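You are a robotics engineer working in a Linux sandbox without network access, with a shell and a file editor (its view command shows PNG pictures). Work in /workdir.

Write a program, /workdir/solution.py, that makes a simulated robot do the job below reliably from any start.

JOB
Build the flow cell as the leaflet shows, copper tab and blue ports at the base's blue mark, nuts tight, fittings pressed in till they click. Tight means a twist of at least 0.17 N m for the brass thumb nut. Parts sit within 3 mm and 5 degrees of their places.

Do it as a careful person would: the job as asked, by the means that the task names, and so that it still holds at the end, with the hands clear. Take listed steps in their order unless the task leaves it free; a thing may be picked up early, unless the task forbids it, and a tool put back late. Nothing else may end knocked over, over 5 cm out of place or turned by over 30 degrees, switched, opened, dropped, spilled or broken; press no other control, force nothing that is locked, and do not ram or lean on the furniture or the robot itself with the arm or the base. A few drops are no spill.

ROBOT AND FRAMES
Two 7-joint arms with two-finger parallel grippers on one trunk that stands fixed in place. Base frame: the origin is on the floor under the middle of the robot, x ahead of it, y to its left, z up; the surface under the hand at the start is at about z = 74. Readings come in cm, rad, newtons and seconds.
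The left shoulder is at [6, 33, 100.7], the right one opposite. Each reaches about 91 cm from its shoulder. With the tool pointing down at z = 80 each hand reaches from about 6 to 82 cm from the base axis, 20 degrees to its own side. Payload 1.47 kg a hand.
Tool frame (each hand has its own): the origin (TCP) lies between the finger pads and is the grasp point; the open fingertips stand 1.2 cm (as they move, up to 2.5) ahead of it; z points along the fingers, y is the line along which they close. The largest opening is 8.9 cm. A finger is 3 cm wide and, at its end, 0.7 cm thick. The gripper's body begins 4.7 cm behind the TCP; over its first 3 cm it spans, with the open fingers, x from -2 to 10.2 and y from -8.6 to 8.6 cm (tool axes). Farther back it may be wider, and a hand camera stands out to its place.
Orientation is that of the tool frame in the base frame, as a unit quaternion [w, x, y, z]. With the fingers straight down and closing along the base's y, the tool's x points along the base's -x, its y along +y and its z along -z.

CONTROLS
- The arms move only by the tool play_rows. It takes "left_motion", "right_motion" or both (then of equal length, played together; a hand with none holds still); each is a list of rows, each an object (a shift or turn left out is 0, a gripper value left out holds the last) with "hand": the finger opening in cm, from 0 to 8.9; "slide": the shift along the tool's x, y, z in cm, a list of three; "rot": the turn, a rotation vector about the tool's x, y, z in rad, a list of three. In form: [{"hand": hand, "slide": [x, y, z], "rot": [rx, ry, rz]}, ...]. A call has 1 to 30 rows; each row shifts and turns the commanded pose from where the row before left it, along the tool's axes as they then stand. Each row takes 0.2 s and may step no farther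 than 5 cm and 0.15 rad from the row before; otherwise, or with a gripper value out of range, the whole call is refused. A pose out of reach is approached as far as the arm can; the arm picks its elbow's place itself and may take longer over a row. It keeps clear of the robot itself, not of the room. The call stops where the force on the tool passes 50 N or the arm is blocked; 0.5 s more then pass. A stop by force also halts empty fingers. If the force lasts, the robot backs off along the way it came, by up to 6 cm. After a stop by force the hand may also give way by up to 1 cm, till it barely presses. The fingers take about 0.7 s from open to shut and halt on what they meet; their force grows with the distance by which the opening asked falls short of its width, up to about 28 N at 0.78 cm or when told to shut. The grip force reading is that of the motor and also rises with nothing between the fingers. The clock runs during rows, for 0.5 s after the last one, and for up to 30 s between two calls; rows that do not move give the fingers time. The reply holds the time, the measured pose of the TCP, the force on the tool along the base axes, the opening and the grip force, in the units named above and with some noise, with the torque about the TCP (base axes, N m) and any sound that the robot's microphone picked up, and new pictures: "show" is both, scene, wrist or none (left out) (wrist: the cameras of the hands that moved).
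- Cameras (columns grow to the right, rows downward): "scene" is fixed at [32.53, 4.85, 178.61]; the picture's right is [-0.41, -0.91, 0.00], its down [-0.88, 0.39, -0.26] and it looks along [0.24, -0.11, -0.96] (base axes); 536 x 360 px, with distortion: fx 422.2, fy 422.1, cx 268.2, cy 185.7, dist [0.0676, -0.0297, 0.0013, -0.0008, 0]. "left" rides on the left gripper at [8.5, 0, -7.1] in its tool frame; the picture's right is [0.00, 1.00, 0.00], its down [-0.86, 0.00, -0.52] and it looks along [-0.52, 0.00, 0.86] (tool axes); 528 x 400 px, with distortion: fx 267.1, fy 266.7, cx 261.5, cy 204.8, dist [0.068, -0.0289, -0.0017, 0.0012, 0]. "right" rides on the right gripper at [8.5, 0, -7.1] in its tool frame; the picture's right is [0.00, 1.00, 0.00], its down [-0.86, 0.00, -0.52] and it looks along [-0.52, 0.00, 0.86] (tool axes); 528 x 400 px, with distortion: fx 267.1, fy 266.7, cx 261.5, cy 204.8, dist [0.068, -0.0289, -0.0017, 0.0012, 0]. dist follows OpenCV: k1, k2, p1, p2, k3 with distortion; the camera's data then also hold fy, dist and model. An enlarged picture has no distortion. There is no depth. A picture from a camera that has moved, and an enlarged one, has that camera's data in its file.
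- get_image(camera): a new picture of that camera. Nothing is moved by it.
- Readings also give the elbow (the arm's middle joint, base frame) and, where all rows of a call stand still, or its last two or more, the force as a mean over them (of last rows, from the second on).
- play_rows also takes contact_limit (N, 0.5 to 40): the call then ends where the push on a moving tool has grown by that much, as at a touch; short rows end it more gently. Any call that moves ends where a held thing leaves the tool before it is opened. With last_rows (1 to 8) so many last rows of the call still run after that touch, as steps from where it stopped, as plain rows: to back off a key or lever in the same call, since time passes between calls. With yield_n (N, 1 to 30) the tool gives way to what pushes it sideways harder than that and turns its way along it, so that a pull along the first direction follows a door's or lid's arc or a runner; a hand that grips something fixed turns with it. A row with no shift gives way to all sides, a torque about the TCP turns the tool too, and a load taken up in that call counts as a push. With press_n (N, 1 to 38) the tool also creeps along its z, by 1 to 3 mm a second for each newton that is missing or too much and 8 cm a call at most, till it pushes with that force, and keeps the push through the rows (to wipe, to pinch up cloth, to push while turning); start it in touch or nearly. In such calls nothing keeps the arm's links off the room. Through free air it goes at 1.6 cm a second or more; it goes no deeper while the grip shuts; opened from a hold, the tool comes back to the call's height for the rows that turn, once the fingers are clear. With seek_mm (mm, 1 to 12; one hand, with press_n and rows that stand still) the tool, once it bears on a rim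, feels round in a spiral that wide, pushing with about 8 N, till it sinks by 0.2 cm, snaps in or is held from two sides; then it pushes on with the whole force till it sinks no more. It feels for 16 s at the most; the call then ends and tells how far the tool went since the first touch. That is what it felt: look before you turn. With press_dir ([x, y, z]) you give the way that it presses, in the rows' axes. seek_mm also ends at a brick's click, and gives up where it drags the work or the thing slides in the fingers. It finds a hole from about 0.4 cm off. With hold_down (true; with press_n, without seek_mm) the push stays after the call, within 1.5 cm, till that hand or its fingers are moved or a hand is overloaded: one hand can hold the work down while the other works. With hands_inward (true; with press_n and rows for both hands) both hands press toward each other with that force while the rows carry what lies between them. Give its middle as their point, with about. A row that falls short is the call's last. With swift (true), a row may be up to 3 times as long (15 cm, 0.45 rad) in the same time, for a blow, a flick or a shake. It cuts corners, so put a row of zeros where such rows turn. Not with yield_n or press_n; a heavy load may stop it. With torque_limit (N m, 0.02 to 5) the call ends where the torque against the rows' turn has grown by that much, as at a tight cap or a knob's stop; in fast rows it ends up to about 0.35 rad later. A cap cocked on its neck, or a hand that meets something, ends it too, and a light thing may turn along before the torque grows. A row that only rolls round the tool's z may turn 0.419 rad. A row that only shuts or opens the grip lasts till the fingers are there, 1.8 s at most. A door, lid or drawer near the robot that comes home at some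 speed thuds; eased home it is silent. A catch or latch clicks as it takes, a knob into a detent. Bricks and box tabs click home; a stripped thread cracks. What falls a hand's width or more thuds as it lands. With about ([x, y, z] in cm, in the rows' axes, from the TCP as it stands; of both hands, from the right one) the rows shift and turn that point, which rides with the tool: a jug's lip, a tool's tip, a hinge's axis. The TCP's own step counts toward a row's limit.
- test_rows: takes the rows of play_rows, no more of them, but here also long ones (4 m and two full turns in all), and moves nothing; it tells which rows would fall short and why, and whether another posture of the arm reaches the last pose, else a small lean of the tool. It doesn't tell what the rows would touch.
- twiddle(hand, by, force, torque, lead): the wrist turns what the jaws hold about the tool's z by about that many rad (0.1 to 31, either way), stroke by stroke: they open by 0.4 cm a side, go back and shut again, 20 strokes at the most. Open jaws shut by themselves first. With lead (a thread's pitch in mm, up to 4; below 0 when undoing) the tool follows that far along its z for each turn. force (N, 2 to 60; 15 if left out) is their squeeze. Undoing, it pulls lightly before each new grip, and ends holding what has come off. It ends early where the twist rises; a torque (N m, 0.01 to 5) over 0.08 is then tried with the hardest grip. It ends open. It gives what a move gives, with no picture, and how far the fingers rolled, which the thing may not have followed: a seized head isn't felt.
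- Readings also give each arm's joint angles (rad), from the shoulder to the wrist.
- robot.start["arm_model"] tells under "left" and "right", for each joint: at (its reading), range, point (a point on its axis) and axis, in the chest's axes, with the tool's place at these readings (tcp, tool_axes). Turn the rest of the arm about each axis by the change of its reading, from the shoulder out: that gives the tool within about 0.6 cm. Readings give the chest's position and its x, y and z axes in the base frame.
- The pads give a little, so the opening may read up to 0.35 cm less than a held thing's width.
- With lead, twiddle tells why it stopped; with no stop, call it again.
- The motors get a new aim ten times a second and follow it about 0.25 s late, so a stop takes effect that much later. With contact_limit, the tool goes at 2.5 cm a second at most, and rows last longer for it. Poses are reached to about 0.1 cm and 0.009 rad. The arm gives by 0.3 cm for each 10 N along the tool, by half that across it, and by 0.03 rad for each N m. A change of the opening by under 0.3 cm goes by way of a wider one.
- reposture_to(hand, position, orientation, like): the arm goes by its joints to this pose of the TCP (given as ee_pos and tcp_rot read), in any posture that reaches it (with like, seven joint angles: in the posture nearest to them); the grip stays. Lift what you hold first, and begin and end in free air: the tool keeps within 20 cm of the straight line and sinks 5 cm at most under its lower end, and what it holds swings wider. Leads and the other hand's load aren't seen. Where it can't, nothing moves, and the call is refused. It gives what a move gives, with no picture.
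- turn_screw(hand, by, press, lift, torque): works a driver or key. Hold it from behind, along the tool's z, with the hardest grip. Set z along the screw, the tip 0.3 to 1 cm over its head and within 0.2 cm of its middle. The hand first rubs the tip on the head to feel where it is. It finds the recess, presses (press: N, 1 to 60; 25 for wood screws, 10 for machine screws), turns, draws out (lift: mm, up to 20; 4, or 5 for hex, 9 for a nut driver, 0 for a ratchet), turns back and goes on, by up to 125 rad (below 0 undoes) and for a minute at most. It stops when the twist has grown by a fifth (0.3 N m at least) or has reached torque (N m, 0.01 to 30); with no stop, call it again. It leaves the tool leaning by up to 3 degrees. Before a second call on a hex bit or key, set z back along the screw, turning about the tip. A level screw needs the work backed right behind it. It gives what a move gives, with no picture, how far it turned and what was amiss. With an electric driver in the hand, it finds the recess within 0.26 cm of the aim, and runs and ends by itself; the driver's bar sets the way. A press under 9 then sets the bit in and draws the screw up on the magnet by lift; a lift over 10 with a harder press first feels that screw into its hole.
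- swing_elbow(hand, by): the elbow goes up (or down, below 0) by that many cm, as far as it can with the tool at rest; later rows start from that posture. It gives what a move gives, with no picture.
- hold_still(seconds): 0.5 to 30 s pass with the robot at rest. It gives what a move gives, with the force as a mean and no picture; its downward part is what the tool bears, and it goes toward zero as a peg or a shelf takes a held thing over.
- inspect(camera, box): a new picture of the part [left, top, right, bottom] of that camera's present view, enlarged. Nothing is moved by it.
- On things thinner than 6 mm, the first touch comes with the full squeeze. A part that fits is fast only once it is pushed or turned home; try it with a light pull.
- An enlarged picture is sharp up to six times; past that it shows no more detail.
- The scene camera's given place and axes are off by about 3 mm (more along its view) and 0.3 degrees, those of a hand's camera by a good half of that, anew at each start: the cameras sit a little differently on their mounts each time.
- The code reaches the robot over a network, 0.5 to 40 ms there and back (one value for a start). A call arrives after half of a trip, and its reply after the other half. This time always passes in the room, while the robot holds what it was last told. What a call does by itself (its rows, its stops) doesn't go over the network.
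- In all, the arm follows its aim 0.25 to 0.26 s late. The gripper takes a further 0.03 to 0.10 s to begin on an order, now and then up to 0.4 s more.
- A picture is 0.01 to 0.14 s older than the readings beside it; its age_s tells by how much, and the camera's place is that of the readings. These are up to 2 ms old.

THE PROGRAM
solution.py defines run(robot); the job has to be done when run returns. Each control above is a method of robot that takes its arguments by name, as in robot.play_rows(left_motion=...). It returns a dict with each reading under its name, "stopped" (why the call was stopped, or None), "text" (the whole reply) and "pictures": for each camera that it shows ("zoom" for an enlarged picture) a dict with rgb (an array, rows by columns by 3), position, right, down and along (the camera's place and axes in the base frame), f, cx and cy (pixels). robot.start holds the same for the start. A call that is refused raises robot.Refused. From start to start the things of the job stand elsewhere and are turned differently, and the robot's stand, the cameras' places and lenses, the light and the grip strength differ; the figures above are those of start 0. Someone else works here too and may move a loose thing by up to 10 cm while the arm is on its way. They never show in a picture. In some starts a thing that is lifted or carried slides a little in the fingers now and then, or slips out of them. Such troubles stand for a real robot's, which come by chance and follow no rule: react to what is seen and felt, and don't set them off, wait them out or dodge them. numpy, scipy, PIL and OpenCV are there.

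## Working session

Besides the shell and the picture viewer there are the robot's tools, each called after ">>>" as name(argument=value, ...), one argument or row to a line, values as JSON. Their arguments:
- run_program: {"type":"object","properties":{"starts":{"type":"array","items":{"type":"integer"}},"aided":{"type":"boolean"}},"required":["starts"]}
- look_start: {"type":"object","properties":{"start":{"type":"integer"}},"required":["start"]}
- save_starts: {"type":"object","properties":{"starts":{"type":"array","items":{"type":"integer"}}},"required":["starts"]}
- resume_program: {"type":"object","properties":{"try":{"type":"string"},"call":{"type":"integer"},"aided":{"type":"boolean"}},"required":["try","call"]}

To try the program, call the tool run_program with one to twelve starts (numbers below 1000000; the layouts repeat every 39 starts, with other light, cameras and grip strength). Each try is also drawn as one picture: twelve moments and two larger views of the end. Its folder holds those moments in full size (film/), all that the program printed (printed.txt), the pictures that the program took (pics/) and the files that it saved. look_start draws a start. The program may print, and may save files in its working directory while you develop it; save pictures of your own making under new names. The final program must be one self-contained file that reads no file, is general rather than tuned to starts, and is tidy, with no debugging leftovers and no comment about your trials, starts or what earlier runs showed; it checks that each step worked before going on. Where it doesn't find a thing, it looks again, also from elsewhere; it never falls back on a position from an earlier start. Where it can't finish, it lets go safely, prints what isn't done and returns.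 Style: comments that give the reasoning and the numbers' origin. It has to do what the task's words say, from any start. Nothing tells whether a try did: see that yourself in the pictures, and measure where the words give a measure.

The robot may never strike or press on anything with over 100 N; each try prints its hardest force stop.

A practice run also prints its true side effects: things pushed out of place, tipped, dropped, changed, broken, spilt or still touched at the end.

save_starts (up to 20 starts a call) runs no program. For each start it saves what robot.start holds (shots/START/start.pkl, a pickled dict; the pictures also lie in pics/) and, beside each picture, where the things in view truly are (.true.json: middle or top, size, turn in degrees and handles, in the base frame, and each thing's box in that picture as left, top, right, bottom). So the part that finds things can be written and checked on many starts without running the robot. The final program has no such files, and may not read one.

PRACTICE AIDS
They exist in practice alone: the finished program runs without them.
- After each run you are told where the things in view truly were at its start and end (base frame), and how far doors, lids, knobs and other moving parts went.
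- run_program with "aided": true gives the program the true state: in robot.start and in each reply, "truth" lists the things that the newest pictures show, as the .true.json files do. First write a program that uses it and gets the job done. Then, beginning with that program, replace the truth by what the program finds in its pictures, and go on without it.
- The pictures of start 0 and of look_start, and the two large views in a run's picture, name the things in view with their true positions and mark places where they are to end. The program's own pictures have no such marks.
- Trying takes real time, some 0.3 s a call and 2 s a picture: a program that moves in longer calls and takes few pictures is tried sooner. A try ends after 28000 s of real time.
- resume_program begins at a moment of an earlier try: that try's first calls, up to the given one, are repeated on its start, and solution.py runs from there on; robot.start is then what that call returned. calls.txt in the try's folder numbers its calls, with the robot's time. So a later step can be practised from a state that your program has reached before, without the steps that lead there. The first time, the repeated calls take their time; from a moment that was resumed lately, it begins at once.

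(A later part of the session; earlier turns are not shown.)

```bash
cd /workdir && cat src/p5_arm.py
```

```text
# ---------------------------------------------------------------------------------------------
# An arm: where it can go without touching anything, and its moves
# ---------------------------------------------------------------------------------------------

CAMERA = pose(8.5, 0, -7.1)  # the hand camera in the tool frame: its right, down and forward
CAMERA[:3, :3] = np.array([[0, 1, 0], [-0.8561, 0, -0.5168], [-0.5168, 0, 0.8561]]).T
FOCAL, CENTRE, PICTURE = 267.0, np.array([262, 203]), np.array([528, 400])
TRAVEL = 90.0  # at this height of the TCP a held fitting passes 2 cm over the finished cell


def tool(yaw, pitch=0.0):
    """Fingers down with the camera on the side that yaw points to.  A positive pitch tips the
    fingers toward that side too, which brings the camera up and the wrist back."""
    return pose(yaw=yaw) @ step(turn=(np.pi, 0, 0)) @ step(turn=(0, pitch, 0))


@functools.lru_cache(maxsize=None)
def hand_points(opening):
    """Points on the fingers, and points on the gripper's body, the camera and its cable box."""
    body = Shape().block((0, 0, -5.1), (4.2, 10.2, 2.0)).block((0, 0, -10.5), (7.6, 10.2, 8.8))
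    body.block((7.0, 0, -8.0), (6.6, 2.8, 4.2)).block((-4.6, 0, -10.3), (3.4, 3.2, 5.8))
    return box_points(finger_shape(opening).blocks, 0.45), box_points(body.blocks, 1.0)


class Chain:
    """An arm's joints, as robot.start describes them."""

    def __init__(self, start, name):
        model, chest = start['arm_model'][name], pose(*start['chest position'])
        chest[:3, :3] = np.transpose(start['chest axes'])
        self.rest, self.limits = np.array(model['at']), np.array(model['range'])
        self.points = place(chest, model['point'])
        self.axes = model['axis'] @ chest[:3, :3].T / np.linalg.norm(model['axis'], axis=1)[:, None]
        self.tool = pose(*model['tcp'])
        self.tool[:3, :3] = Rotation.from_matrix(np.transpose(model['tool_axes'])).as_matrix()
        self.tool, self.side = chest @ self.tool, 1 if name == 'left' else -1

    def forward(self, angles):
        """The tool's pose, and each joint's place and axis."""
        T, points, axes = np.eye(4), np.zeros((7, 3)), np.zeros((7, 3))
        for i, (point, axis) in enumerate(zip(self.points, self.axes)):
            points[i], axes[i] = T[:3, :3] @ point + T[:3, 3], T[:3, :3] @ axis
            T[:3, :3] = cv2.Rodrigues(axes[i] * (angles[i] - self.rest[i]))[0] @ T[:3, :3]
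            T[:3, 3] = points[i] - T[:3, :3] @ point
        return T @ self.tool, points, axes

    def solve(self, T, swivel):
        """Joint angles for a tool pose with the elbow up and joint 3 given, or None."""
        wrist = place(T, (0, 0, -24.7)) - self.points[0]
        if np.linalg.norm(wrist) > 76:
            return None
        bend = np.interp(np.linalg.norm(wrist), [20, 60, 74], [2.8, 1.4, 0.6])
        angles = np.array([-self.side * np.arctan2(wrist[1], wrist[0]), 1.5 - 0.8 * bend, swivel, bend, 0, 1.2, 0])
        for turn in range(30):
            S, points, axes = self.forward(angles)
            if turn == 0:
                roll = S[:3, :3].T @ T[:3, :3]
                angles[6] = np.arctan2(roll[1, 0] - roll[0, 1], roll[0, 0] + roll[1, 1])
                continue
            miss = np.r_[T[:3, 3] - S[:3, 3], 30 * cv2.Rodrigues(T[:3, :3] @ S[:3, :3].T)[0][:, 0]]
            if miss @ miss < 1e-3:
                break
            J = np.r_[np.cross(axes, S[:3, 3] - points).T, 30 * axes.T] * [1, 1, 0, 1, 1, 1, 1]
            change = J.T @ np.linalg.solve(J @ J.T + 2 * np.eye(6), miss)
            angles += change * min(1, 0.4 / np.abs(change).max())
            angles[3] = max(angles[3], 0.5)  # at about 0.4 the arm is stretched straight
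        else:
            return None
        angles[6] = wrap(angles[6])
        return angles if self.allows(angles) else None

    def allows(self, angles):
        """Near a straight elbow or wrist, small moves of the tool need large turns of the joints."""
        spare = np.minimum(angles - self.limits[:, 0], self.limits[:, 1] - angles)
        return spare[:6].min() > 0.25 and spare[6] > 0.15 and angles[3] > 0.7 and abs(angles[5]) > 0.25

    def balls(self, angles):
        """Centres and radii of balls that cover the arm (sized in pictures from the other hand)."""
        T, P, A = self.forward(angles)
        forearm = [P[4] + self.side * reach * A[4] for reach in (12, 20, 28)]  # axes are mirrored
        across = [P[3] + side * A[3] for side in (-7, -2, 2)] + [P[4] + side * A[5] for side in (-4.5, 1)]
        centres = [(P[1] + P[2]) / 2, P[2], *forearm, forearm[2] - 7 * A[3], forearm[0] - 4 * A[5],
                   *across, P[6], place(T, (0, 0, -23))]
        return np.array(centres), 5.5

    def gap(self, angles, blocks):
        centres, radius = self.balls(angles)
        return min(distances(centres, blocks, 12.0).min(), centres[:, 2].min() - TABLE) - radius


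def hand_gap(T, opening, blocks):
    """The least gap between the hand and anything else; the body gets 0.5 cm more."""
    fingers, body = (place(T, points) for points in hand_points(round(opening, 1)))
    return min(distances(fingers, blocks).min(), distances(body, blocks).min() - 0.5,
               body[:, 2].min() - TABLE - 0.5)


def overhang(T, opening):
    """How far the fingers would reach into the bench."""
    return max(0.0, TABLE - place(T, hand_points(round(opening, 1))[0])[:, 2].min())


def drawn_back(T, by):
    """A tool pose moved as nearly upward as the fingers can slide off what lies between them."""
    return step(by * unit(UP - T[2, 1] * T[:3, 1])) @ T


def opening_for(width, letting_go=False):
    """The least opening that allows for the errors of a picture, or that frees a thing."""
    return width + (0.8 if not letting_go else 1.0 if width > 2 else 0.45)


class Arm:
    """The moves of one arm.  Through free air it goes by its joints along a checked way; near
    things it goes in straight lines, which it keeps to about 0.03 cm when it may yield."""

    def __init__(self, robot, name, rest, last_seen):
        self.robot, self.name, self.rest, self.last_seen = robot, name, rest, last_seen
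        self.chain, self.mount = Chain(robot.start, name), np.eye(4)
        self.load, self.span = None, 0.0  # what the fingers hold, posed in the tool frame; its width
        self.sounds = []
        self.read(robot.start)

    def read(self, reply):
        w, x, y, z = reply[self.name + '_tcp_rot']
        self.T = pose(*reply[self.name + '_ee_pos'])
        self.T[:3, :3] = Rotation.from_quat([x, y, z, w]).as_matrix()
        self.angles = np.array(reply[self.name + '_joint angles'])
        self.opening, self.stopped = reply[self.name + '_width'], reply['stopped']
        self.text = reply['text']
        for line in self.text.splitlines():
            self.sounds += re.findall('snap|click|pop', line) if line.startswith('heard') else []
        if self.load and (self.opening < self.span - 0.5 or 'left the tool' in self.text):
            lost, self.load = self.held(), None
            self.last_seen[lost.kind] = lost.T
            raise Trouble(f'the {lost.kind.name} is no longer in the {self.name} hand')

    def held(self):
        return Thing(self.load.kind, self.T @ self.load.T)

    def call(self, control, **arguments):
        try:
            self.read(getattr(self.robot, control)(**arguments))
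        except self.robot.Refused as refusal:
            raise Refusal(f'{control} was refused: {refusal}') from refusal

    def play(self, rows, **options):
        self.call('play_rows', **{self.name + '_motion': rows}, **options)

    def grip(self, opening):
        self.play([{'hand': float(np.clip(opening, 0, 8.9))}])

    def pinch(self, width, name):
        """Shuts far enough for the full squeeze; what is left to shut shows if the thing is lost."""
        self.span = width
        self.grip(width - 0.8)
        if abs(self.opening - width) > 0.35:
            raise Trouble(f'the fingers closed to {self.opening} cm on the {name}')

    def release(self):
        width, self.load, self.span = max(self.span, self.opening), None, 0.0
        self.grip(opening_for(width, letting_go=True))
        self.slide(drawn_back(self.T, 3), pace=0.5)
        self.rise()

    def slide(self, T, pace=1.6, guard=None, give=10):
        """Goes straight to a pose, by pace cm a row.  With a guard (N) it ends at a touch, and
        tells whether there was one."""
        way = difference(self.T, T)
        count = int(max(np.linalg.norm(way[:3]) / pace, np.linalg.norm(way[3:]) / 0.08)) + 1
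        rows = [{'slide': (way[:3] @ step(turn=way[3:] * i / count)[:3, :3] / count).tolist(),
                 'rot': (way[3:] / count).tolist()} for i in range(count)]
        for first in range(0, count, 30):
            self.play(rows[first:first + 30], yield_n=give, **({'contact_limit': guard} if guard else {}))
            if self.stopped and not guard:
                raise Trouble(f'the {self.name} arm was stopped: {self.stopped}')
            if self.stopped:
                return True
        return False

    def sink(self, z, pace, guard=10, give=2):
        """Goes straight down to a height, or until it bears, and gives way easily to the sides."""
        return self.slide(at_height(self.T, z), pace, guard, give)

    def press(self, force, **options):
        self.play([{}] * 6, press_n=force, press_dir=(-self.T[2, :3]).tolist(), **options)

    def rise(self, z=TRAVEL):
        if self.load:  # one that is held by its end hangs lower
            z += max(0, self.T[2, 3] - box_points(self.held().blocks(), 1.0)[:, 2].min() - 5)
        if self.T[2, 3] < z - 0.5:
            self.slide(at_height(self.T, z))

    def posture(self, poses, blocks):
        """Joint angles for the first pose, in a posture that keeps off the room in all of them."""
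        for swivel in (0, -0.3, 0.3, -0.6, 0.6, -1.0, 1.0):
            found = []
            for T in poses:
                angles = self.chain.solve(T, swivel)
                if angles is None or self.chain.gap(angles, blocks) < 2.5:
                    break
                found.append(angles)
            else:
                if np.ptp(found, axis=0).max() < 1.0:
                    return found[0]
        return None

    def way(self, goal, blocks):
        """The postures by which the joints can go to another one, clear of everything: none
        where the direct way is free, else two on a way that bows out; None if there is no way."""
        load = box_points(self.load.blocks(), 1.0) if self.load else np.zeros((1, 3))

        def gap(angles):
            T = self.chain.forward(angles)[0]
            carried = place(T, load)
            return min(self.chain.gap(angles, blocks) - 0.5, hand_gap(T, self.opening, blocks),
                       T[2, 3] - TABLE - 12, distances(carried, blocks).min(), carried[:, 2].min() - TABLE - 3)

        start, random = self.angles, np.random.default_rng(0)
        least = min(1.0, gap(start) - 0.2, gap(goal) - 0.2)
        for spread in np.linspace(0, 0.4, 200):
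            bow = spread * random.normal(size=7)
            between = [start + share * (goal - start) + bow for share in (0.1, 0.9) if spread]
            stops = [start, *between, goal]
            if all(self.chain.allows(angles) for angles in between) and all(
                    gap(angles) > least for a, b in zip(stops, stops[1:])
                    for angles in np.linspace(a, b, int(np.abs(b - a).max() / 0.06) + 2)):
                return between
        return None

    def travel(self, T, angles, blocks):
        """Goes to a pose and posture, and tells whether there was a free way."""
        self.rise()
        between = self.way(angles, blocks)
        if between is None:
            return False
        for like in between:
            self.reposture(self.chain.forward(like)[0], like)
        self.reposture(T, angles)
        return True

    def reposture(self, T, angles, halvings=3):
        """One leg of a way.  Where the robot refuses it as a whole, it is gone in halves."""
        x, y, z, w = Rotation.from_matrix(T[:3, :3]).as_quat().tolist()
        try:
            self.call('reposture_to', hand=self.name, position=T[:3, 3].tolist(),
                      orientation=[w, x, y, z], like=angles.tolist())
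        except Refusal:
            if not halvings:
                raise
            middle = (self.angles + angles) / 2
            self.reposture(self.chain.forward(middle)[0], middle, halvings - 1)
            self.reposture(T, angles, halvings - 1)
        if self.stopped:
            raise Trouble(f'the {self.name} arm was stopped: {self.stopped}')

    def go(self, poses, blocks):
        """Goes to the first of some poses that it has room for, and tells whether there was one."""
        for T in poses:
            angles = self.posture([T], blocks) if hand_gap(T, self.opening, blocks) > 1.5 else None
            if angles is not None and self.travel(T, angles, blocks):
                return True
        return False

    def picture(self, box):
        reply = self.robot.inspect(camera=self.name, box=[int(edge) for edge in box])
        return View(reply['pictures']['zoom'], self.mount, finger_shape(self.opening).blocks_at(self.T))

    def look(self, points):
        """An enlarged picture that holds these points, as far as the camera sees them."""
        X = place(inverse(self.T @ CAMERA), points)
        pixels = np.clip(CENTRE + FOCAL * X[:, :2] / np.maximum(X[:, 2:], 1), 0, PICTURE)
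        size = PICTURE * np.clip(((np.ptp(pixels, axis=0) + 16) / PICTURE).max(), 1 / 6, 1)
        corner = np.clip((pixels.min(axis=0) + pixels.max(axis=0) - size) / 2, 0, PICTURE - size)
        return self.picture([*corner, *(corner + size)])
```

```bash
cd /workdir && cat src/p1_shapes.py
```

```text
"""Builds the flow cell that the leaflet shows.

The right hand does the assembly; the left hand only brings parts that the right one cannot
reach.  Parts are found by fitting models of their edges to the hand cameras' pictures: roughly
in a survey from above, exactly from close by before each grasp, and once more in the fingers.
Lengths are in cm, angles in rad, forces in N; poses are 4 x 4 matrices in the base frame.
"""
import collections
import functools
import itertools
import re

import cv2
import numpy as np
from scipy import fft, ndimage
from scipy.spatial.transform import Rotation

TABLE = 74.0
DEG = np.pi / 180


class Trouble(Exception):
    """A step did not work out; the text says what was seen or felt."""


class Refusal(Trouble):
    """The robot did not take an order, and nothing has moved."""


# ---------------------------------------------------------------------------------------------
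# Poses
# ---------------------------------------------------------------------------------------------

def pose(x=0.0, y=0.0, z=0.0, yaw=0.0):
    c, s = np.cos(yaw), np.sin(yaw)
    return np.array([[c, -s, 0, x], [s, c, 0, y], [0, 0, 1, z], [0, 0, 0, 1.0]])


def step(shift=(0, 0, 0), turn=(0, 0, 0)):
    """The pose made of a shift and a rotation vector."""
    T = pose(*shift)
    T[:3, :3] = cv2.Rodrigues(np.asarray(turn, float))[0]
    return T


def inverse(T):
    return np.linalg.inv(T)


def place(T, points):
    return np.asarray(points, float) @ T[:3, :3].T + T[:3, 3]


def difference(A, B):
    """Shift and rotation vector that lead from pose A to pose B, in A's axes."""
    D = inverse(A) @ B
    return np.r_[D[:3, 3], Rotation.from_matrix(D[:3, :3]).as_rotvec()]


def heading(T):
    return np.arctan2(T[1, 0], T[0, 0])


def tilt(T):
    return np.arccos(np.clip(T[2, 2], -1, 1))


def apart(A, B):
    """Distance of two poses as seen from above."""
    return np.linalg.norm(A[:2, 3] - B[:2, 3])


def raised(T, dz):
    return pose(z=dz) @ T


def at_height(T, z):
    return raised(T, z - T[2, 3])


def unit(vectors):
    return vectors / (np.linalg.norm(vectors, axis=-1, keepdims=True) + 1e-9)


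def wrap(angle, period=2 * np.pi):
    return (angle + period / 2) % period - period / 2


# ---------------------------------------------------------------------------------------------
# Shapes.  All sizes were measured in enlarged hand-camera pictures.  A shape's origin is the
# middle of its foot; x runs along its length, from the blue end to the red end.
# ---------------------------------------------------------------------------------------------

UP = np.array([0, 0, 1.0])


def rectangle(length, width, x=0.0):
    a, b = length / 2, width / 2
    return [(x - a, -b), (x + a, -b), (x + a, b), (x - a, b)]


def circle(radius, x=0.0, y=0.0, corners=16):
    angles = np.arange(corners) * 2 * np.pi / corners
    reach = radius / np.cos(np.pi / corners)  # so that the sides' middles lie on the circle
    return np.c_[x + reach * np.cos(angles), y + reach * np.sin(angles)]


class Shape:
    """The edges that a camera can see of a thing, and the blocks that it fills."""

    def __init__(self):
        self.edges = np.zeros((0, 4, 3))  # point, direction and the normals of its two faces
        self.posts = []                   # x, y, bottom z and radius, top z and radius
        self.blocks = []                  # pose of the middle, half sizes, radius of the corners
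        self.outline = None               # the corners of the first rim

    def rim(self, corners, z, face=1, spacing=0.3):
        """The edge of a top (face=1) or bottom face; corners go anticlockwise round the solid."""
        corners = np.c_[corners, np.full(len(corners), z)]
        self.outline = corners if self.outline is None else self.outline
        for a, b in zip(corners, np.roll(corners, -1, axis=0)):
            length = np.linalg.norm(b - a)
            along, count = (b - a) / length, max(1, int(length / spacing))
            rows = [[a + (b - a) * (i + 0.5) / count, along, face * UP, np.cross(along, UP)]
                    for i in range(count)]
            self.edges = np.r_[self.edges, rows]
        return self

    def hole(self, corners, z):
        return self.rim(corners[::-1], z)

    def block(self, middle, size, rounded=0.0):
        self.blocks.append((pose(*middle), np.array(size) / 2, rounded))
        return self

    def slab(self, length, width, bottom, top, x=0.0, spacing=0.3):
        corners = rectangle(length, width, x)
        self.rim(corners, top, 1, spacing).rim(corners, bottom, -1, 2 * spacing)
        return self.block((x, 0, (bottom + top) / 2), (length, width, top - bottom))

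    def post(self, x, y, bottom, top, radius, top_radius=None, corners=16):
        top_radius = top_radius or radius
        self.posts.append((x, y, bottom, radius, top, top_radius))
        self.rim(circle(top_radius, x, y, corners), top)
        return self.block((x, y, (bottom + top) / 2), (2 * radius, 2 * radius, top - bottom), radius)

    def blocks_at(self, T):
        return [(T @ B, half, rounded) for B, half, rounded in self.blocks]

    def seen_from(self, eye):
        """Points and directions of the edges that face an eye (given in the shape's frame)."""
        points, along = self.edges[:, 0], self.edges[:, 1]
        facing = np.einsum('nfk,nk->nf', self.edges[:, 2:], eye - points).max(axis=1) > 0
        points, along = [points[facing]], [along[facing]]
        for x, y, z0, r0, z1, r1 in self.posts:
            bearing = np.arctan2(eye[1] - y, eye[0] - x)
            spread = np.arccos(min(1, r0 / (np.hypot(eye[0] - x, eye[1] - y) + 1e-9)))
            share = np.arange(0.15, z1 - z0, 0.3)[:, None] / (z1 - z0)
            for side in (bearing - spread, bearing + spread):
                out = np.array([np.cos(side), np.sin(side), 0])
                a, b = [x, y, z0] + r0 * out, [x, y, z1] + r1 * out
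                points.append(a + share * (b - a))
                along.append(np.tile((b - a) / np.linalg.norm(b - a), (len(share), 1)))
        return np.concatenate(points), np.concatenate(along)


def box_points(blocks, spacing):
    """Points on the surfaces of some blocks."""
    clouds = []
    for B, half, rounded in blocks:
        axes = [np.linspace(-h, h, int(2 * h / spacing) + 2) for h in half]
        grid = np.stack(np.meshgrid(*axes), axis=-1).reshape(-1, 3)
        grid = grid[(np.abs(grid) > half - 1e-6).any(axis=1)]
        if rounded:
            grid[:, :2] *= np.minimum(1, rounded / (np.linalg.norm(grid[:, :2], axis=1) + 1e-9))[:, None]
        clouds.append(place(B, grid))
    return np.concatenate(clouds)


def distances(points, blocks, within=3.0):
    """Each point's distance to the nearest block (below 0 inside one), up to a limit."""
    nearest = np.full(len(points), within)
    low, high = points.min(axis=0), points.max(axis=0)
    middle, reach = (low + high) / 2, np.linalg.norm(high - low) / 2 + within
    for B, half, rounded in blocks:
        if np.linalg.norm(np.maximum(np.abs((middle - B[:3, 3]) @ B[:3, :3]) - half, 0)) < reach:
            out = np.abs((points - B[:3, 3]) @ B[:3, :3]) - half
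            flat = out[:, :2] + rounded
            side = np.linalg.norm(np.maximum(flat, 0), axis=1) + np.minimum(flat.max(axis=1), 0) - rounded
            gap = np.hypot(np.maximum(side, 0), np.maximum(out[:, 2], 0))
            nearest = np.minimum(nearest, gap + np.minimum(np.maximum(side, out[:, 2]), 0))
    return nearest


PLATE, WINDOW, FELT_LENGTH = (7.4, 5.0), (4.2, 3.2), 4.0
PINS = [(-3.0, 0.0), (3.0, 0.0)]
RODS = [(-4.6, -3.0), (4.6, 3.0), (4.6, -3.0), (-4.6, 3.0)]  # crosswise, to clamp evenly
PORTS = [('red', 1.45, -1.5), ('red', 1.45, 1.5), ('blue', -1.45, -1.5), ('blue', -1.45, 1.5)]
BASE_TOP, PAD_TOP, PIN_TOP, ROD_TOP = 1.6, 2.0, 6.6, 8.3
BODY = (0.9, 2.4, 0.66)  # a fitting's knurled body: bottom, top, radius; the spigot is below it
HOLDER_TOP, HOLDER_HOLES = 1.6, (-6.75, -2.25, 2.25, 6.75)
RAIL_TOP = 1.5


def plate_shape(thickness, window=False, tab=0):
    shape = Shape().slab(*PLATE, 0, thickness)
    for x, y in PINS:
        shape.hole(circle(0.31, x, y, 10), thickness)
    if window:
        shape.hole(rectangle(*WINDOW), thickness)
    if tab:
        shape.slab(2.4, 1.6, 0, thickness, x=tab * 4.9)
    return shape


def base_shape():
    shape = Shape().slab(12.0, 8.4, 0, BASE_TOP).slab(*PLATE, BASE_TOP, PAD_TOP)
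    for x, y in RODS:
        shape.post(x, y, BASE_TOP, ROD_TOP, 0.3, corners=8)
    for x, y in PINS:
        shape.post(x, y, PAD_TOP, PIN_TOP - 0.4, 0.25, corners=4)
    return shape


def end_plate_shape():
    half = [(-6, -4.2), (-3.5, -4.2), (-3.5, -2.7), (3.5, -2.7), (3.5, -4.2), (6, -4.2)]
    corners = half + [(-x, -y) for x, y in half]
    shape = Shape().rim(corners, 1.4).rim(corners, 0, -1, 0.6).block((0, 0, 0.7), (12, 5.4, 1.4))
    for x in (-4.75, 4.75):
        shape.block((x, 0, 0.7), (2.5, 8.4, 1.4))
    for x, y in RODS:
        shape.hole(circle(0.37, x, y, 10), 1.4)
    for _, x, y in PORTS:
        shape.hole(circle(1.04, x, y), 1.4).hole(circle(0.525, x, y, 10), 1.4)
    return shape


def nut_shape():
    """A knurled head on a narrower collar; the thread takes only with the collar down."""
    shape = Shape().post(0, 0, 0.55, 1.6, 1.23, corners=32).rim(circle(1.23, corners=24), 0.55, -1)
    shape.post(0, 0, 0, 0.55, 0.75, corners=4).rim(circle(0.75, corners=24), 0, -1)
    return shape.hole(circle(0.33, corners=24), 1.6).rim(circle(0.33, corners=24)[::-1], 0, -1)


def fitting_shape():
    bottom, top, radius = BODY
    shape = Shape().post(0, 0, bottom, top, radius).rim(circle(radius), bottom, -1)
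    shape.post(0, 0, 0, bottom, 0.3, corners=4).rim(circle(0.3, corners=12), 0, -1)
    return shape.post(0, 0, 2.9, 3.6, 0.28, 0.17).block((0, 0, 2.65), (0.8, 0.8, 0.5), 0.4)


def holder_shape():
    shape = Shape().slab(17.0, 4.0, 0, HOLDER_TOP)
    for x in HOLDER_HOLES:
        shape.hole(circle(0.37, x, 0, 8), HOLDER_TOP)
    return shape


def slot_shape():
    """The piece of the ribbed board under one plate: two rails on a thin sheet."""
    shape = Shape().block((0, 0, 0.25), (10.4, 8.4, 0.5))
    for x in (-2.4, 2.4):
        shape.block((x, 0, RAIL_TOP / 2), (0.4, 8.4, RAIL_TOP))
    return shape


def leaflet_shape(lean=34 * DEG, width=42.0, height=33.0):
    """A board that leans back from its foot, which runs along y."""
    sheet = Shape().rim(rectangle(height, width, height / 2), 0, 1, 0.7)
    sheet.block((height / 2, 0, -0.4), (height, width, 0.8))
    T = step(turn=(0, lean - np.pi / 2, 0))
    sheet.edges, sheet.blocks = sheet.edges @ T[:3, :3].T, sheet.blocks_at(T)
    return sheet


def apparatus_shape():
    """The row of boxes left of the parts board, known by its end box.  Bottles and tanks stand
    on it, and hoses lie before it."""
    shape = Shape().slab(10.3, 6.8, 1.3, 8.9).block((0, 36.6, 4.45), (10.3, 80, 8.9))
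    shape.block((0.7, 0, 8.5), (3, 6.8, 17)).block((2, 44.5, 12), (14, 80, 24))
    return shape.block((-12, 36.6, 0.7), (34, 80, 1.4))


class Kind:
    """A sort of thing.  width: between the faces by which it is held; tips: how far over its foot
    the fingertips end then; period: the turn after which it is the same again (0 if round)."""

    def __init__(self, name, shape, height, width=None, tips=None, period=np.pi, middle=None, colour=None):
        self.name, self.shape, self.height, self.width, self.tips = name, shape, height, width, tips
        self.period, self.middle, self.colour = period, middle or height / 2, colour

    def face(self):
        """Points on the top that keep clear of its edges."""
        points = box_points(self.shape.blocks, 0.4)
        points = points[points[:, 2] > self.height - 0.01]
        return points[np.linalg.norm(points[:, None] - self.shape.edges[:, 0], axis=-1).min(axis=1) > 0.36]

    def alike(self, T):
        """The poses that are as good as T."""
        turns = np.arange(0, 2 * np.pi - 1e-6, self.period or 15 * DEG)
        return [T @ pose(yaw=turn) for turn in turns]

    def grips(self):
        """All the ways to pinch it: the point midway between the pads, the line along which they
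        close, and the width there."""
        if not self.period:
            yield UP * self.height / 2, UP, self.height
            for dz, turn in itertools.product((0, 0.4, -0.4), np.arange(6) * 30 * DEG):
                yield UP * (self.middle + dz), pose(yaw=turn)[:3, 1], self.width
            return
        for B, half, _ in self.shape.blocks:
            for axis in np.eye(3)[half < 4]:
                reach = np.maximum(half - 0.7, 0) * (1 - axis)
                for offset in itertools.product(*(np.linspace(-r, r, 1 + 2 * round(r / 2 + 0.3)) for r in reach)):
                    yield place(B, offset), axis, 2 * half @ axis


# The tips stay just clear of the base under the first plate, of the gasket round the felt, and
# of the end plate under a nut; on a fitting they are high enough to open beside its neighbours.
BASE = Kind('base', base_shape(), BASE_TOP, period=2 * np.pi)
PIN_PAIR = Kind('pins', Shape(), 2.4, 6.5, 0.2)  # what stands out of the stack; the base is drawn by it
COPPER = Kind('copper cathode', plate_shape(0.3, tab=-1), 0.3, 5.0, -0.33, 2 * np.pi)
ANODE = Kind('titanium anode', plate_shape(0.3, tab=1), 0.3, 5.0, -0.33, 2 * np.pi)
GASKET = Kind('gasket', plate_shape(0.3, window=True), 0.3, 5.0, -0.33)
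MEMBRANE = Kind('membrane', plate_shape(0.3, window=True), 0.3, 5.0, -0.33)
FRAME = Kind('flow frame', plate_shape(0.8, window=True), 0.8, 5.0, 0.05)
BLANK = Kind('plate', plate_shape(0.3), 0.3)  # what those five have in common
FELT = Kind('felt pad', Shape().slab(FELT_LENGTH, 3.0, 0, 1.0, spacing=0.15), 1.0, 3.0, 0.48)
END_PLATE = Kind('end plate', end_plate_shape(), 1.4, 5.4, 0.2, 2 * np.pi)
NUT = Kind('thumb nut', nut_shape(), 1.6, 2.45, 0.3, 0, 1.05, 'brass')
FITTINGS = {colour: Kind(colour + ' fitting', fitting_shape(), 3.6, 1.27, 1.8, 0, 1.65, colour)
            for colour in ('red', 'blue')}
HOLDER = Kind('fitting holder', holder_shape(), HOLDER_TOP)
SLOT = Kind('place on the parts board', slot_shape(), RAIL_TOP)
LEAFLET = Kind('leaflet', leaflet_shape(), 0.0)
WALL = Kind('wall', Shape().block((0, -20, 40), (400, 40, 200)), 0.0)
APPARATUS = Kind('apparatus', apparatus_shape(), 8.9)
PLATES, SMALL = (COPPER, ANODE, GASKET, MEMBRANE, FRAME), (FELT, NUT, *FITTINGS.values())

# Steps 2 to 12 of the leaflet, each with the height of its foot over the base's foot.
LAYERS = [(COPPER, 2.0), (GASKET, 2.3), (FELT, 2.3), (FRAME, 2.6), (GASKET, 3.39),
          (MEMBRANE, 3.68), (GASKET, 3.98), (FRAME, 4.27), (GASKET, 5.06), (ANODE, 5.35),
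          (END_PLATE, 5.63)]
CELL_TOP = LAYERS[-1][1] + END_PLATE.height
NUT_START = ROD_TOP - 0.7  # a nut sinks this far over its rod until the threads meet

# All the parts in their order, with the spots at which they are let go, in the base's frame.
PARTS = ([(kind, pose(z=foot)) for kind, foot in LAYERS] + [(NUT, pose(x, y, NUT_START)) for x, y in RODS]
         + [(FITTINGS[colour], pose(x, y, CELL_TOP - BODY[0])) for colour, x, y in PORTS])
LID = len(LAYERS) - 1  # the end plate's index there
NUTS, PLUGS = range(LID + 1, LID + 5), range(LID + 5, LID + 9)


class Thing:
    def __init__(self, kind, T, score=1.0):
        self.kind, self.T, self.score, self.fallen = kind, T, score, False

    def blocks(self):
        return self.kind.shape.blocks_at(self.T)

    def middle(self):
        return place(self.T, (0, 0, self.kind.middle))


# ---------------------------------------------------------------------------------------------
# The gripper, in its tool frame (measured in pictures from the other hand's camera)
# ---------------------------------------------------------------------------------------------

def finger_tip(opening):
    """How far the fingertips stand ahead of the TCP."""
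    return float(np.interp(opening, [0, 1.2, 2.5, 5, 7, 8.9], [2.45, 2.5, 2.5, 2.28, 1.87, 1.22]))


def finger_shape(opening):
    """Each finger is a pad plate with a rib on its back, and two links that lead to the body."""
    a, tip, shape = opening / 2, finger_tip(opening), Shape()
    for side in (-1, 1):
        shape.block((0, side * (a + 0.35), tip - 1.95), (3.0, 0.7, 3.9))
        shape.block((0, side * (a + 0.98), tip - 2.4), (1.5, 0.56, 3.0))
        shape.block((0, side * (a + 1.0), tip - 5.2), (2.8, 1.8, 2.8))
        shape.block((0, side * (a + 3.1), tip - 7.3), (1.4, 3.2, 4.0))
    return shape
```

```bash
cd /workdir && cat dev/hook.py dev/extra.py; echo ------; cat tools/mk.sh tools/ed.py tools/case.py tools/dry.py tools/smoke.py tools/ev.sh
```

```text
# ======================= development only =======================
import pickle, time, traceback
np.set_printoptions(precision=2, suppress=True, linewidth=200)
_LOG = open('log.txt', 'w', buffering=1); _N = [0]; _PICS = []; _J = []; _T = [0.0]; _TRUTH = [None]; _CAP = [2700, 9]
_print = print; _SAME = []
def log(*a): _print(f'[{_N[0]} {_T[0]:.0f}s]', *a, file=_LOG)
def ps(T): return f'({T[0,3]:.2f} {T[1,3]:.2f} {T[2,3]:.2f} y{heading(T)/DEG:.1f} t{min(tilt(T), np.pi-tilt(T))/DEG:.1f})'
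class Spy:
    def __init__(s, robot): s.r = robot; s.start = robot.start; s.Refused = robot.Refused
    def __getattr__(s, name):
        def f(**k):
            if _T[0] > _CAP[0] or _CAP[1] < 0: raise KeyboardInterrupt('dev cap')
            try: r = getattr(s.r, name)(**k)
            except s.r.Refused as e: log('   REFUSED', name, str(e)[:80], np.round(k.get('position', 0), 1), np.round(k.get('like', 0), 2), getattr(_J[0], k.get('hand', 'right')).angles); raise
            _N[0] += 1; _T[0] = r.get('t', _T[0])
            if r.get('truth'): _TRUTH[0] = r['truth']
            extra = [l[:150] for l in r['text'].split('\n') if not l.startswith(('t:', 'left_', 'right_', 'chest')) and 'allow a turn' not in l]
            h = k.get('hand') or k.get('camera') or ('left' if 'left_motion' in k else 'right')
            if name == 'inspect':
                p = dict(r['pictures']['zoom']); a = getattr(_J[0], h); p['rgb'] = cv2.imencode('.png', p['rgb'])[1]
                _PICS.append(dict(p, n=_N[0], T=a.T, width=a.opening, mount=a.mount, truth=r.get('truth'), hand=h))
            else:
                o = {a: b for a, b in k.items() if a in ('contact_limit', 'press_n', 'seek_mm')}
                log('   ', name[:4], h[0], len(k.get(h + '_motion', [])), o or '', r[h + '_ee_pos'], 'w', r[h + '_width'], 'F', r[h + '_wrist_force'], 'q3 %.1f q7 %.1f' % tuple(np.array(r[h + '_joint angles'])[[2, 6]]), *extra)
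            return r
        return f
def wrapm(cls, name, after):
    old = getattr(cls, name)
    def new(self, *a, **k):
        t = time.process_time()
        try: r = old(self, *a, **k)
        except Trouble as e: raise
        after(self, r, time.process_time() - t, *a, **k); return r
    setattr(cls, name, new)
def true_of(kind, T):
    key = {'gasket': 'gasket', 'flow frame': 'frame', 'thumb nut': 'nut', 'felt pad': 'felt', 'copper cathode': 'copper', 'titanium anode': 'anode'}.get(kind.name, kind.name)
    c = place(T, (0, 0, kind.height / 2)); L = [t for t in _TRUTH[0] or [] if all(w in t['name'] for w in key.split())]
    t = min(L, key=lambda t: np.linalg.norm(c - t['centre']), default=None)
    return t and f"truth d {np.array(t['centre']) - c} yaw {t.get('yaw')} tilt {t.get('tilt')}"
wrapm(Job, 'measure', lambda s, r, dt, f, t, sp, axes=None: log('  measure', t.kind.name, ps(r.T), 'd', difference(t.T, r.T) * [1, 1, 1, 57, 57, 57], 'score %.2f' % r.score))
wrapm(Job, 'choose', lambda s, r, dt, k, tg: log('CHOOSE', k.name, ps(r[0].T), 'fallen' * bool(r[0].fallen), r[1].name, ps(r[2].T), 'w%.1f' % r[2].width, 'odd' * bool(r[2].margin < 0), 'via ' + ps(r[3][0]) if r[3] else 'direct', 'cpu %.1f' % dt))
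wrapm(Job, 'lower', lambda s, r, dt, put, e: log('  LOWER short %.2f' % r, 'off', difference(put, s.right.T)[:2]))
wrapm(Job, 'study_base', lambda s, r, dt, v: log('BASE', ps(s.base), 'mount', difference(np.eye(4), s.right.mount) * [1, 1, 1, 1e3, 1e3, 1e3]))
wrapm(Job, 'find_parts', lambda s, r, dt, v: log('SURVEY cpu %.0f' % dt, *['\n      %s %s %.2f' % (t.kind.name, ps(t.T), t.score) for t in [*s.room.values(), *r]]))
wrapm(Job, 'settle', lambda s, r, dt, put: log('  SETTLE short %.2f' % r, 'off', difference(put, s.right.T)[:2]))
wrapm(Job, 'set_down', lambda s, r, dt, *a, **k: log('  SETDOWN', ps(r.T), 'fallen' * bool(r.fallen)))
_CASES = []
def _stray(s, r, dt, kind, point, reach, guesses=()):
    log('STRAY', kind.name, point, reach, len(s.views), 'cpu %.0f' % dt, r and (ps(r.T) + ' T%.0f' % (tilt(r.T) / DEG), '%.2f' % r.score, true_of(kind, r.T)))
    _CASES.append(dict(n=_N[0], kind=kind.name, point=point, reach=reach, guesses=list(guesses), views=[v.n for v in s.views], known=[(t.kind.name, t.T.copy(), t.score) for t in s.known], grey=s.grey, found=r and r.T.copy()))
    pickle.dump(_CASES, open('cases.pkl', 'wb'))
wrapm(StrayFinder, 'stray', _stray)
wrapm(Arm, 'picture', lambda s, r, dt, box: setattr(r, 'n', _N[0]))
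def print(*a):
    _print(f'[{_N[0]}]', *a); log('PRINT', *a)
    if 'looking again' in str(a):
        _CAP[1] -= 1; dump(); _SAME.append(len(_J[0].built))
        if _SAME[-5:] == _SAME[-1:] * 5: _CAP[1] = -1
def dump():
    pickle.dump(_PICS, open('pics.pkl', 'wb'))
def state(job):
    f = lambda L: [(t.kind.name, t.T.copy(), t.score, t.fallen) for t in L]
    return dict(n=_N[0], room=f(job.room.values()), slots=f(job.slots), loose=f(job.loose), built=f(job.built.values()), keys=list(job.built), turned=dict(job.turned), tight=job.tight, base=job.base, grey=job.grey, mount=job.right.mount, chains=(job.right.chain.__dict__, job.left.chain.__dict__))
def restore(job, st):
    K = {k.name: k for k in (BASE, END_PLATE, HOLDER, LEAFLET, NUT, FELT, WALL, SLOT, APPARATUS, *PLATES, *FITTINGS.values())}
    def f(L):
        out = [Thing(K[x[0]], x[1], x[2]) for x in L]
        for t, x in zip(out, L): t.fallen = len(x) > 3 and x[3]
        return out
    job.room = {t.kind: t for t in f(st['room'])}; job.slots = f(st['slots']); job.loose = f(st['loose']); job.built = dict(zip(st.get('keys', range(30)), f(st['built'])))
    job.base, job.grey, job.right.mount, job.surveys = st['base'], st['grey'], st['mount'], 1
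    job.turned = st.get('turned', {i: 38.0 for i in job.built}); job.tight = st.get('tight', len(job.built) > 15)
_to_do = Job.to_do; _STATES = {}; _CHOICES = {}
def number(name):
    if name.startswith('part'): i = int(name.split()[1]); return i + (i > 15)
    return {'b': 0, 't': 16, 'p': 21}[name[0]]
def to_do(job):
    for name, action in _to_do(job):
        i = number(name)
        if not WANT(i, name): continue
        def act(i=i, name=name, action=action):
            _STATES.setdefault(i, state(job)); pickle.dump(_STATES, open('states.pkl', 'wb')); log('STEP', i, name); action()
        yield name, act
Job.to_do = to_do
_choose = Job.choose
def choose(job, kind, targets):
    _CHOICES[_N[0]] = dict(state(job), kind=kind.name, targets=targets); pickle.dump(_CHOICES, open('choices.pkl', 'wb'))
    return _choose(job, kind, targets)
Job.choose = choose
_work = Job.work
def work(job):
    _J[:] = [job]
    if RESUME:
        st = pickle.load(open(RESUME[0], 'rb'))[RESUME[1]]; restore(job, st); _N[0] = st['n']
        survey = job.survey
        def first(): job.survey = survey
        job.survey = first
    _work(job)
Job.work = work
_run = run
def run(robot):
    spy = Spy(robot)
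    if RESUME:
        chains = list(pickle.load(open(RESUME[0], 'rb'))[RESUME[1]]['chains'])
        Chain.__init__ = lambda s, start, name: s.__dict__.update(chains[name == 'left'])
    t = time.time()
    try: _run(spy)
    except BaseException: _print(traceback.format_exc()[-250:]); log(traceback.format_exc())
    dump(); print('sim %.0f s, real %.0f s, cpu %.0f s' % (_T[0], time.time() - t, time.process_time()))
SEED = 1
def CHANCE(i, kind):
    if i in (2, 3, 4, 7): return 0.4 if not kind.colour else 0.0
    if i in (5, 8, 10, 11): return 0.0 if kind in PLATES or kind is FELT else 0.55
    return 0.0
_CAP[:] = [3300, 14]

# ---- practice only: opens the fingers at a random moment of a carry, to exercise the recovery ----
_IDS = {39.83: 0, 34.72: 1, 39.15: 3, 39.09: 4, 42.54: 5, 46.75: 6, 45.84: 8, 40.2: 9, 41.11: 10, 44.88: 11, 45.21: 12, 44.5: 13, 54.31: 14, 42.76: 15, 42.77: 16, 48.07: 17, 44.65: 18, 41.51: 19}
_INJ = dict(load=None, left=None, rng=None, last=None, id=None)
_call = Arm.call
def call(arm, control, **k):
    I = _INJ
    if I['rng'] is None:
        x, _, z = arm.robot.start['right_ee_pos']; I['id'] = _IDS.get(x, 2 if z > 104 else 7); I['rng'] = np.random.default_rng(SEED * 100 + I['id'])
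    rng = I['rng']
    if arm.load is not None and arm.load is not I['load']:
        I['load'] = arm.load; key = (arm.load.kind, len(_J[0].built))
        I['left'] = int(rng.integers(1, 7)) if key != I['last'] and rng.random() < CHANCE(I['id'], arm.load.kind) else None
    if arm.load is not None and I['left'] is not None:
        I['left'] -= 1
        if I['left'] < 0 and arm.T[2, 3] > 77.5 and 'press_n' not in k and control != 'twiddle':
            I['left'] = None; I['last'] = (arm.load.kind, len(_J[0].built)); key = arm.name + '_motion'
            if control == 'play_rows':
                rows = [dict(r) for r in k[key][:rng.integers(1, len(k[key]) + 1)]]
            else:
                q = arm.angles + rng.uniform(0.15, 0.85) * (np.array(k['like']) - arm.angles); T = arm.chain.forward(q)[0]; goal = np.array(k['position'])
                arm.reposture(T, q); d = (goal - arm.T[:3, 3]) * [1, 1, 0]; d = d / max(3, np.linalg.norm(d) / 2.0)
                rows = [{'slide': (d @ arm.T[:3, :3]).tolist()} for _ in range(3)]
            rows[max(0, len(rows) - 3)]['hand'] = arm.span + 0.6
            log('INJECT', arm.load.kind.name, control, arm.T[:3, 3])
            arm.robot.play_rows(**{key: rows + [{}]}); arm.grip(arm.span - 0.8)
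            raise Trouble('injected, but still held')
    _call(arm, control, **k)
Arm.call = call
------
#!/bin/bash
# mk.sh final | mk.sh "<python expr of i,name>" [states.pkl step]
cd /workdir
cat src/p*.py > solution.py
if [ "$1" != final ]; then
  cat dev/hook.py >> solution.py
  echo "WANT = lambda i, name: ${1:-True}" >> solution.py
  if [ -n "$2" ]; then echo "RESUME = ('$2', $3)" >> solution.py; else echo "RESUME = None" >> solution.py; fi
  [ -f dev/extra.py ] && cat dev/extra.py >> solution.py
fi
python3 -m py_compile solution.py && wc -l solution.py
def sub(f,a,b,n=1):
    f='/workdir/src/'+[x for x in __import__('os').listdir('/workdir/src') if x.startswith('p%d'%f)][0]
    s=open(f).read(); assert s.count(a)>=1,(f,a); assert n==0 or s.count(a)==1,('many',a); open(f,'w').write(s.replace(a,b))
exec(open('/workdir/tools/dry.py').read().split("ONLY=")[0])
import resource
_V={}
def views_of(run):
    if run not in _V:
        _V.clear(); _V[run]={v.n:v for v in run_views(run)}
    return _V[run]
def cases(run): return pickle.load(open(f'/workdir/runs/{run}/cases.pkl','rb'))
def case(run,n):
    c=[c for c in cases(run) if c['n']==n][0]; V=views_of(run)
    f=StrayFinder([V[k] for k in c['views']],c['grey'],[Thing(K[a],T,s) for a,T,s in c['known']]); return f,K[c['kind']],c
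def truths(run,c,word):
    V=views_of(run); out={}
    for k in c['views']:
        for t in V[k].truth or []:
            if word in t['name']: out[tuple(np.round(t['centre'],1))]=t
    return list(out.values())
def show(f,things,idx,cols=4,scale=0.6):
    save([draw(f.views[i],[(t.kind.shape,t.T) for t in things],1,blocks_of(f.known)) for i in idx],cols,scale=scale)
def mem(): return resource.getrusage(resource.RUSAGE_SELF).ru_maxrss/1e6
exec(open('/workdir/tools/off.py').read())
class R:
    Refused=Exception
    def __init__(s,st): s.start=st
K = {k.name: k for k in (BASE, END_PLATE, HOLDER, LEAFLET, NUT, FELT, WALL, SLOT, APPARATUS, *PLATES, *FITTINGS.values())}
def setup(i):
    st=pickle.load(open(f'/workdir/shots/{i}/start.pkl','rb')); st.setdefault('stopped',None); st.setdefault('text','')
    job=Job(R(st)); kn=[Thing(K[n],T,s) for n,T,s in pickle.load(open(f'/workdir/data/known{i}.pkl','rb'))]
    wanted=job.wanted()
    for t in sorted(kn,key=lambda t:-t.score):
        if t.kind is BASE: job.base=t.T
        elif t.kind in (WALL,LEAFLET,HOLDER): job.room[t.kind]=t
        elif t.kind in wanted: wanted.remove(t.kind); job.loose.append(t)
    _,tr=survey_views(i); b=[t for t in tr if t['name']=='cell base'][0]
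    yaw=[v for k,v in b.items() if 'turn' in k or 'yaw' in k][0]
    if abs(wrap(heading(job.base)-yaw*DEG))>1: job.base=job.base@pose(yaw=np.pi)
    job.slots=[Thing(SLOT,at_height(t.T,TABLE)) for t in job.loose if t.kind in PLATES]
    fl=max(job.slots,key=lambda s:s.T[0,3]+s.T[1,3]); job.room[APPARATUS]=Thing(APPARATUS,pose(fl.T[0,3]-2.5+5.15,job.room[WALL].T[1,3]+78.2+3.4,TABLE))
    return job,wanted
def restore(job, st):
    K = {k.name: k for k in (BASE, END_PLATE, HOLDER, LEAFLET, NUT, FELT, WALL, SLOT, APPARATUS, *PLATES, *FITTINGS.values())}
    def f(L):
        out = [Thing(K[x[0]], x[1], x[2]) for x in L]
        for t, x in zip(out, L): t.fallen = len(x) > 3 and x[3]
        return out
    job.room = {t.kind: t for t in f(st['room'])}; job.slots = f(st['slots']); job.loose = f(st['loose']); job.built = dict(zip(st.get('keys', range(30)), f(st['built'])))
    job.base, job.grey, job.right.mount, job.surveys = st['base'], st['grey'], st['mount'], 1
    job.turned = st.get('turned', {i: 38.0 for i in job.built}); job.tight = st.get('tight', len(job.built) > 15)
def at_step(run,stp,robot=R,file='states'):
    s=int(run.split('start')[1]); f=f'/workdir/shots/{s}/start.pkl'
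    st=pickle.load(open(f if os.path.exists(f) else '/workdir/shots/0/start.pkl','rb')); st.setdefault('stopped',None); st.setdefault('text','')
    job=Job(robot(st)); S=pickle.load(open(f'/workdir/runs/{run}/{file}.pkl','rb'))[stp]; restore(job,S)
    job.right.chain.__dict__.update(S['chains'][0]); job.left.chain.__dict__.update(S['chains'][1]); job.S=S; return job
def ps(T): return f'({T[0,3]:.2f} {T[1,3]:.2f} {T[2,3]:.2f} y{heading(T)/DEG:.1f} t{min(tilt(T), np.pi-tilt(T))/DEG:.1f})'
import os
ONLY=eval(os.environ.get('ONLY','None'))
def describe(job,kind,targets):
    txt=''
    for _ in range(5):
        try: thing,arm,grasp,stop=job.choose(kind,targets)
        except Trouble as e:
            c=[t for t in job.loose if t.kind is kind]; txt+=' FAIL%s'%[t.T[:2,3].round().tolist() for t in c]
            if c: job.loose.remove(c[0])
            break
        job.loose.remove(thing); p=round((np.pi-tilt(grasp.T))/DEG)
        if stop is None:
            if p: txt+=f' p{p}'
            break
        T=Planner(job.things()).put(arm,kind,grasp.hold,grasp.width,stop); new=Thing(kind,T); new.fallen=thing.fallen
        if kind.period and tilt(T)>0.1: new.T=pose(*T[:2,3],TABLE,heading(T))
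        job.loose.append(new)
        txt+=f' {arm.name[0].upper()}{p}'+(f'odd{grasp.width:.1f}' if grasp.margin<0 else '')+'>'+('rail' if T[2,3]>75.2 and kind in PLATES and tilt(T)<0.1 else 'half' if tilt(T)>0.1 else 'bench')
    return txt
def dry(job):
    out=[]
    if rod_reach(job.base,job.right)>UPRIGHT_REACH+0.6:
        g=nearer_place(job.base,job.right,[*job.room.values(),*job.slots],job.loose); out.append('nudge %.1f/%.0f>%.1f'%(apart(g,job.base),wrap(heading(g)-heading(job.base))/DEG,rod_reach(g,job.right))); job.base=g
    for n,(kind,spot) in enumerate(PARTS):
        if n in job.built: continue
        if ONLY and n+1 not in ONLY:
            job.built[n]=Thing(kind,spot); c=[t for t in job.loose if t.kind is kind]; job.loose.remove(c[0]); continue
        txt=describe(job,kind,kind.alike(job.base@spot))
        if txt: out.append(f'{n+1}{kind.name[:4]}:'+txt)
        job.built[n]=Thing(kind,spot)
        if kind is NUT:
            pl=Planner(job.things())
            if min(pl.rate(job.right,g.T,3.6,GRAZE)[0] for g in usual_grasps(job.part(n),[0]))==np.inf: out.append(f'{n+1} NOTURN')
    return out
if __name__=='__main__':
    for i in sys.argv[1:]:
        t=time.time(); job,w=(at_step(i,0),[]) if 'start' in i else setup(int(i))
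        try: o=dry(job)
        except Trouble as e: o=['TROUBLE',str(e)]
        print(i,'%.0fs'%(time.time()-t),[k.name for k in w] or '',' | '.join(o),flush=True)
# runs the built solution.py against the kinematic mock with recorded pictures; only shows crashes
exec(open('/workdir/tools/mock.py').read().split("def mock(i)")[0])
import runpy,os,shutil
os.makedirs('/tmp/smoke',exist_ok=True); os.chdir('/tmp/smoke')
st=pickle.load(open('/workdir/shots/0/start.pkl','rb')); st.setdefault('stopped',None); st.setdefault('text','')
P=pickle.load(open('/workdir/runs/021_start0/pics.pkl','rb'))
class M(Mock):
    k=0
    def inspect(s,camera,box):
        p=dict(P[s.k]); s.k+=1; p['rgb']=cv2.imdecode(p['rgb'],1)
        if s.k>int(sys.argv[1]): raise RuntimeError('smoke test ends here')
        return dict(s.out(camera),pictures={'zoom':p})
runpy.run_path('/workdir/solution.py')['run'](M(st))
#!/bin/bash
# ev.sh RUN_startN : the events of a try
grep -E "PRINT|INJECT|STRAY|CHOOSE.*(fallen|odd)|SETDOWN.*fallen|REFUSED|heard: (pop|thud|crack)" /workdir/runs/$1/log.txt | sed -e 's/; looking again//' -e 's/stopped in row.*//' | cut -c1-${2:-210}
```

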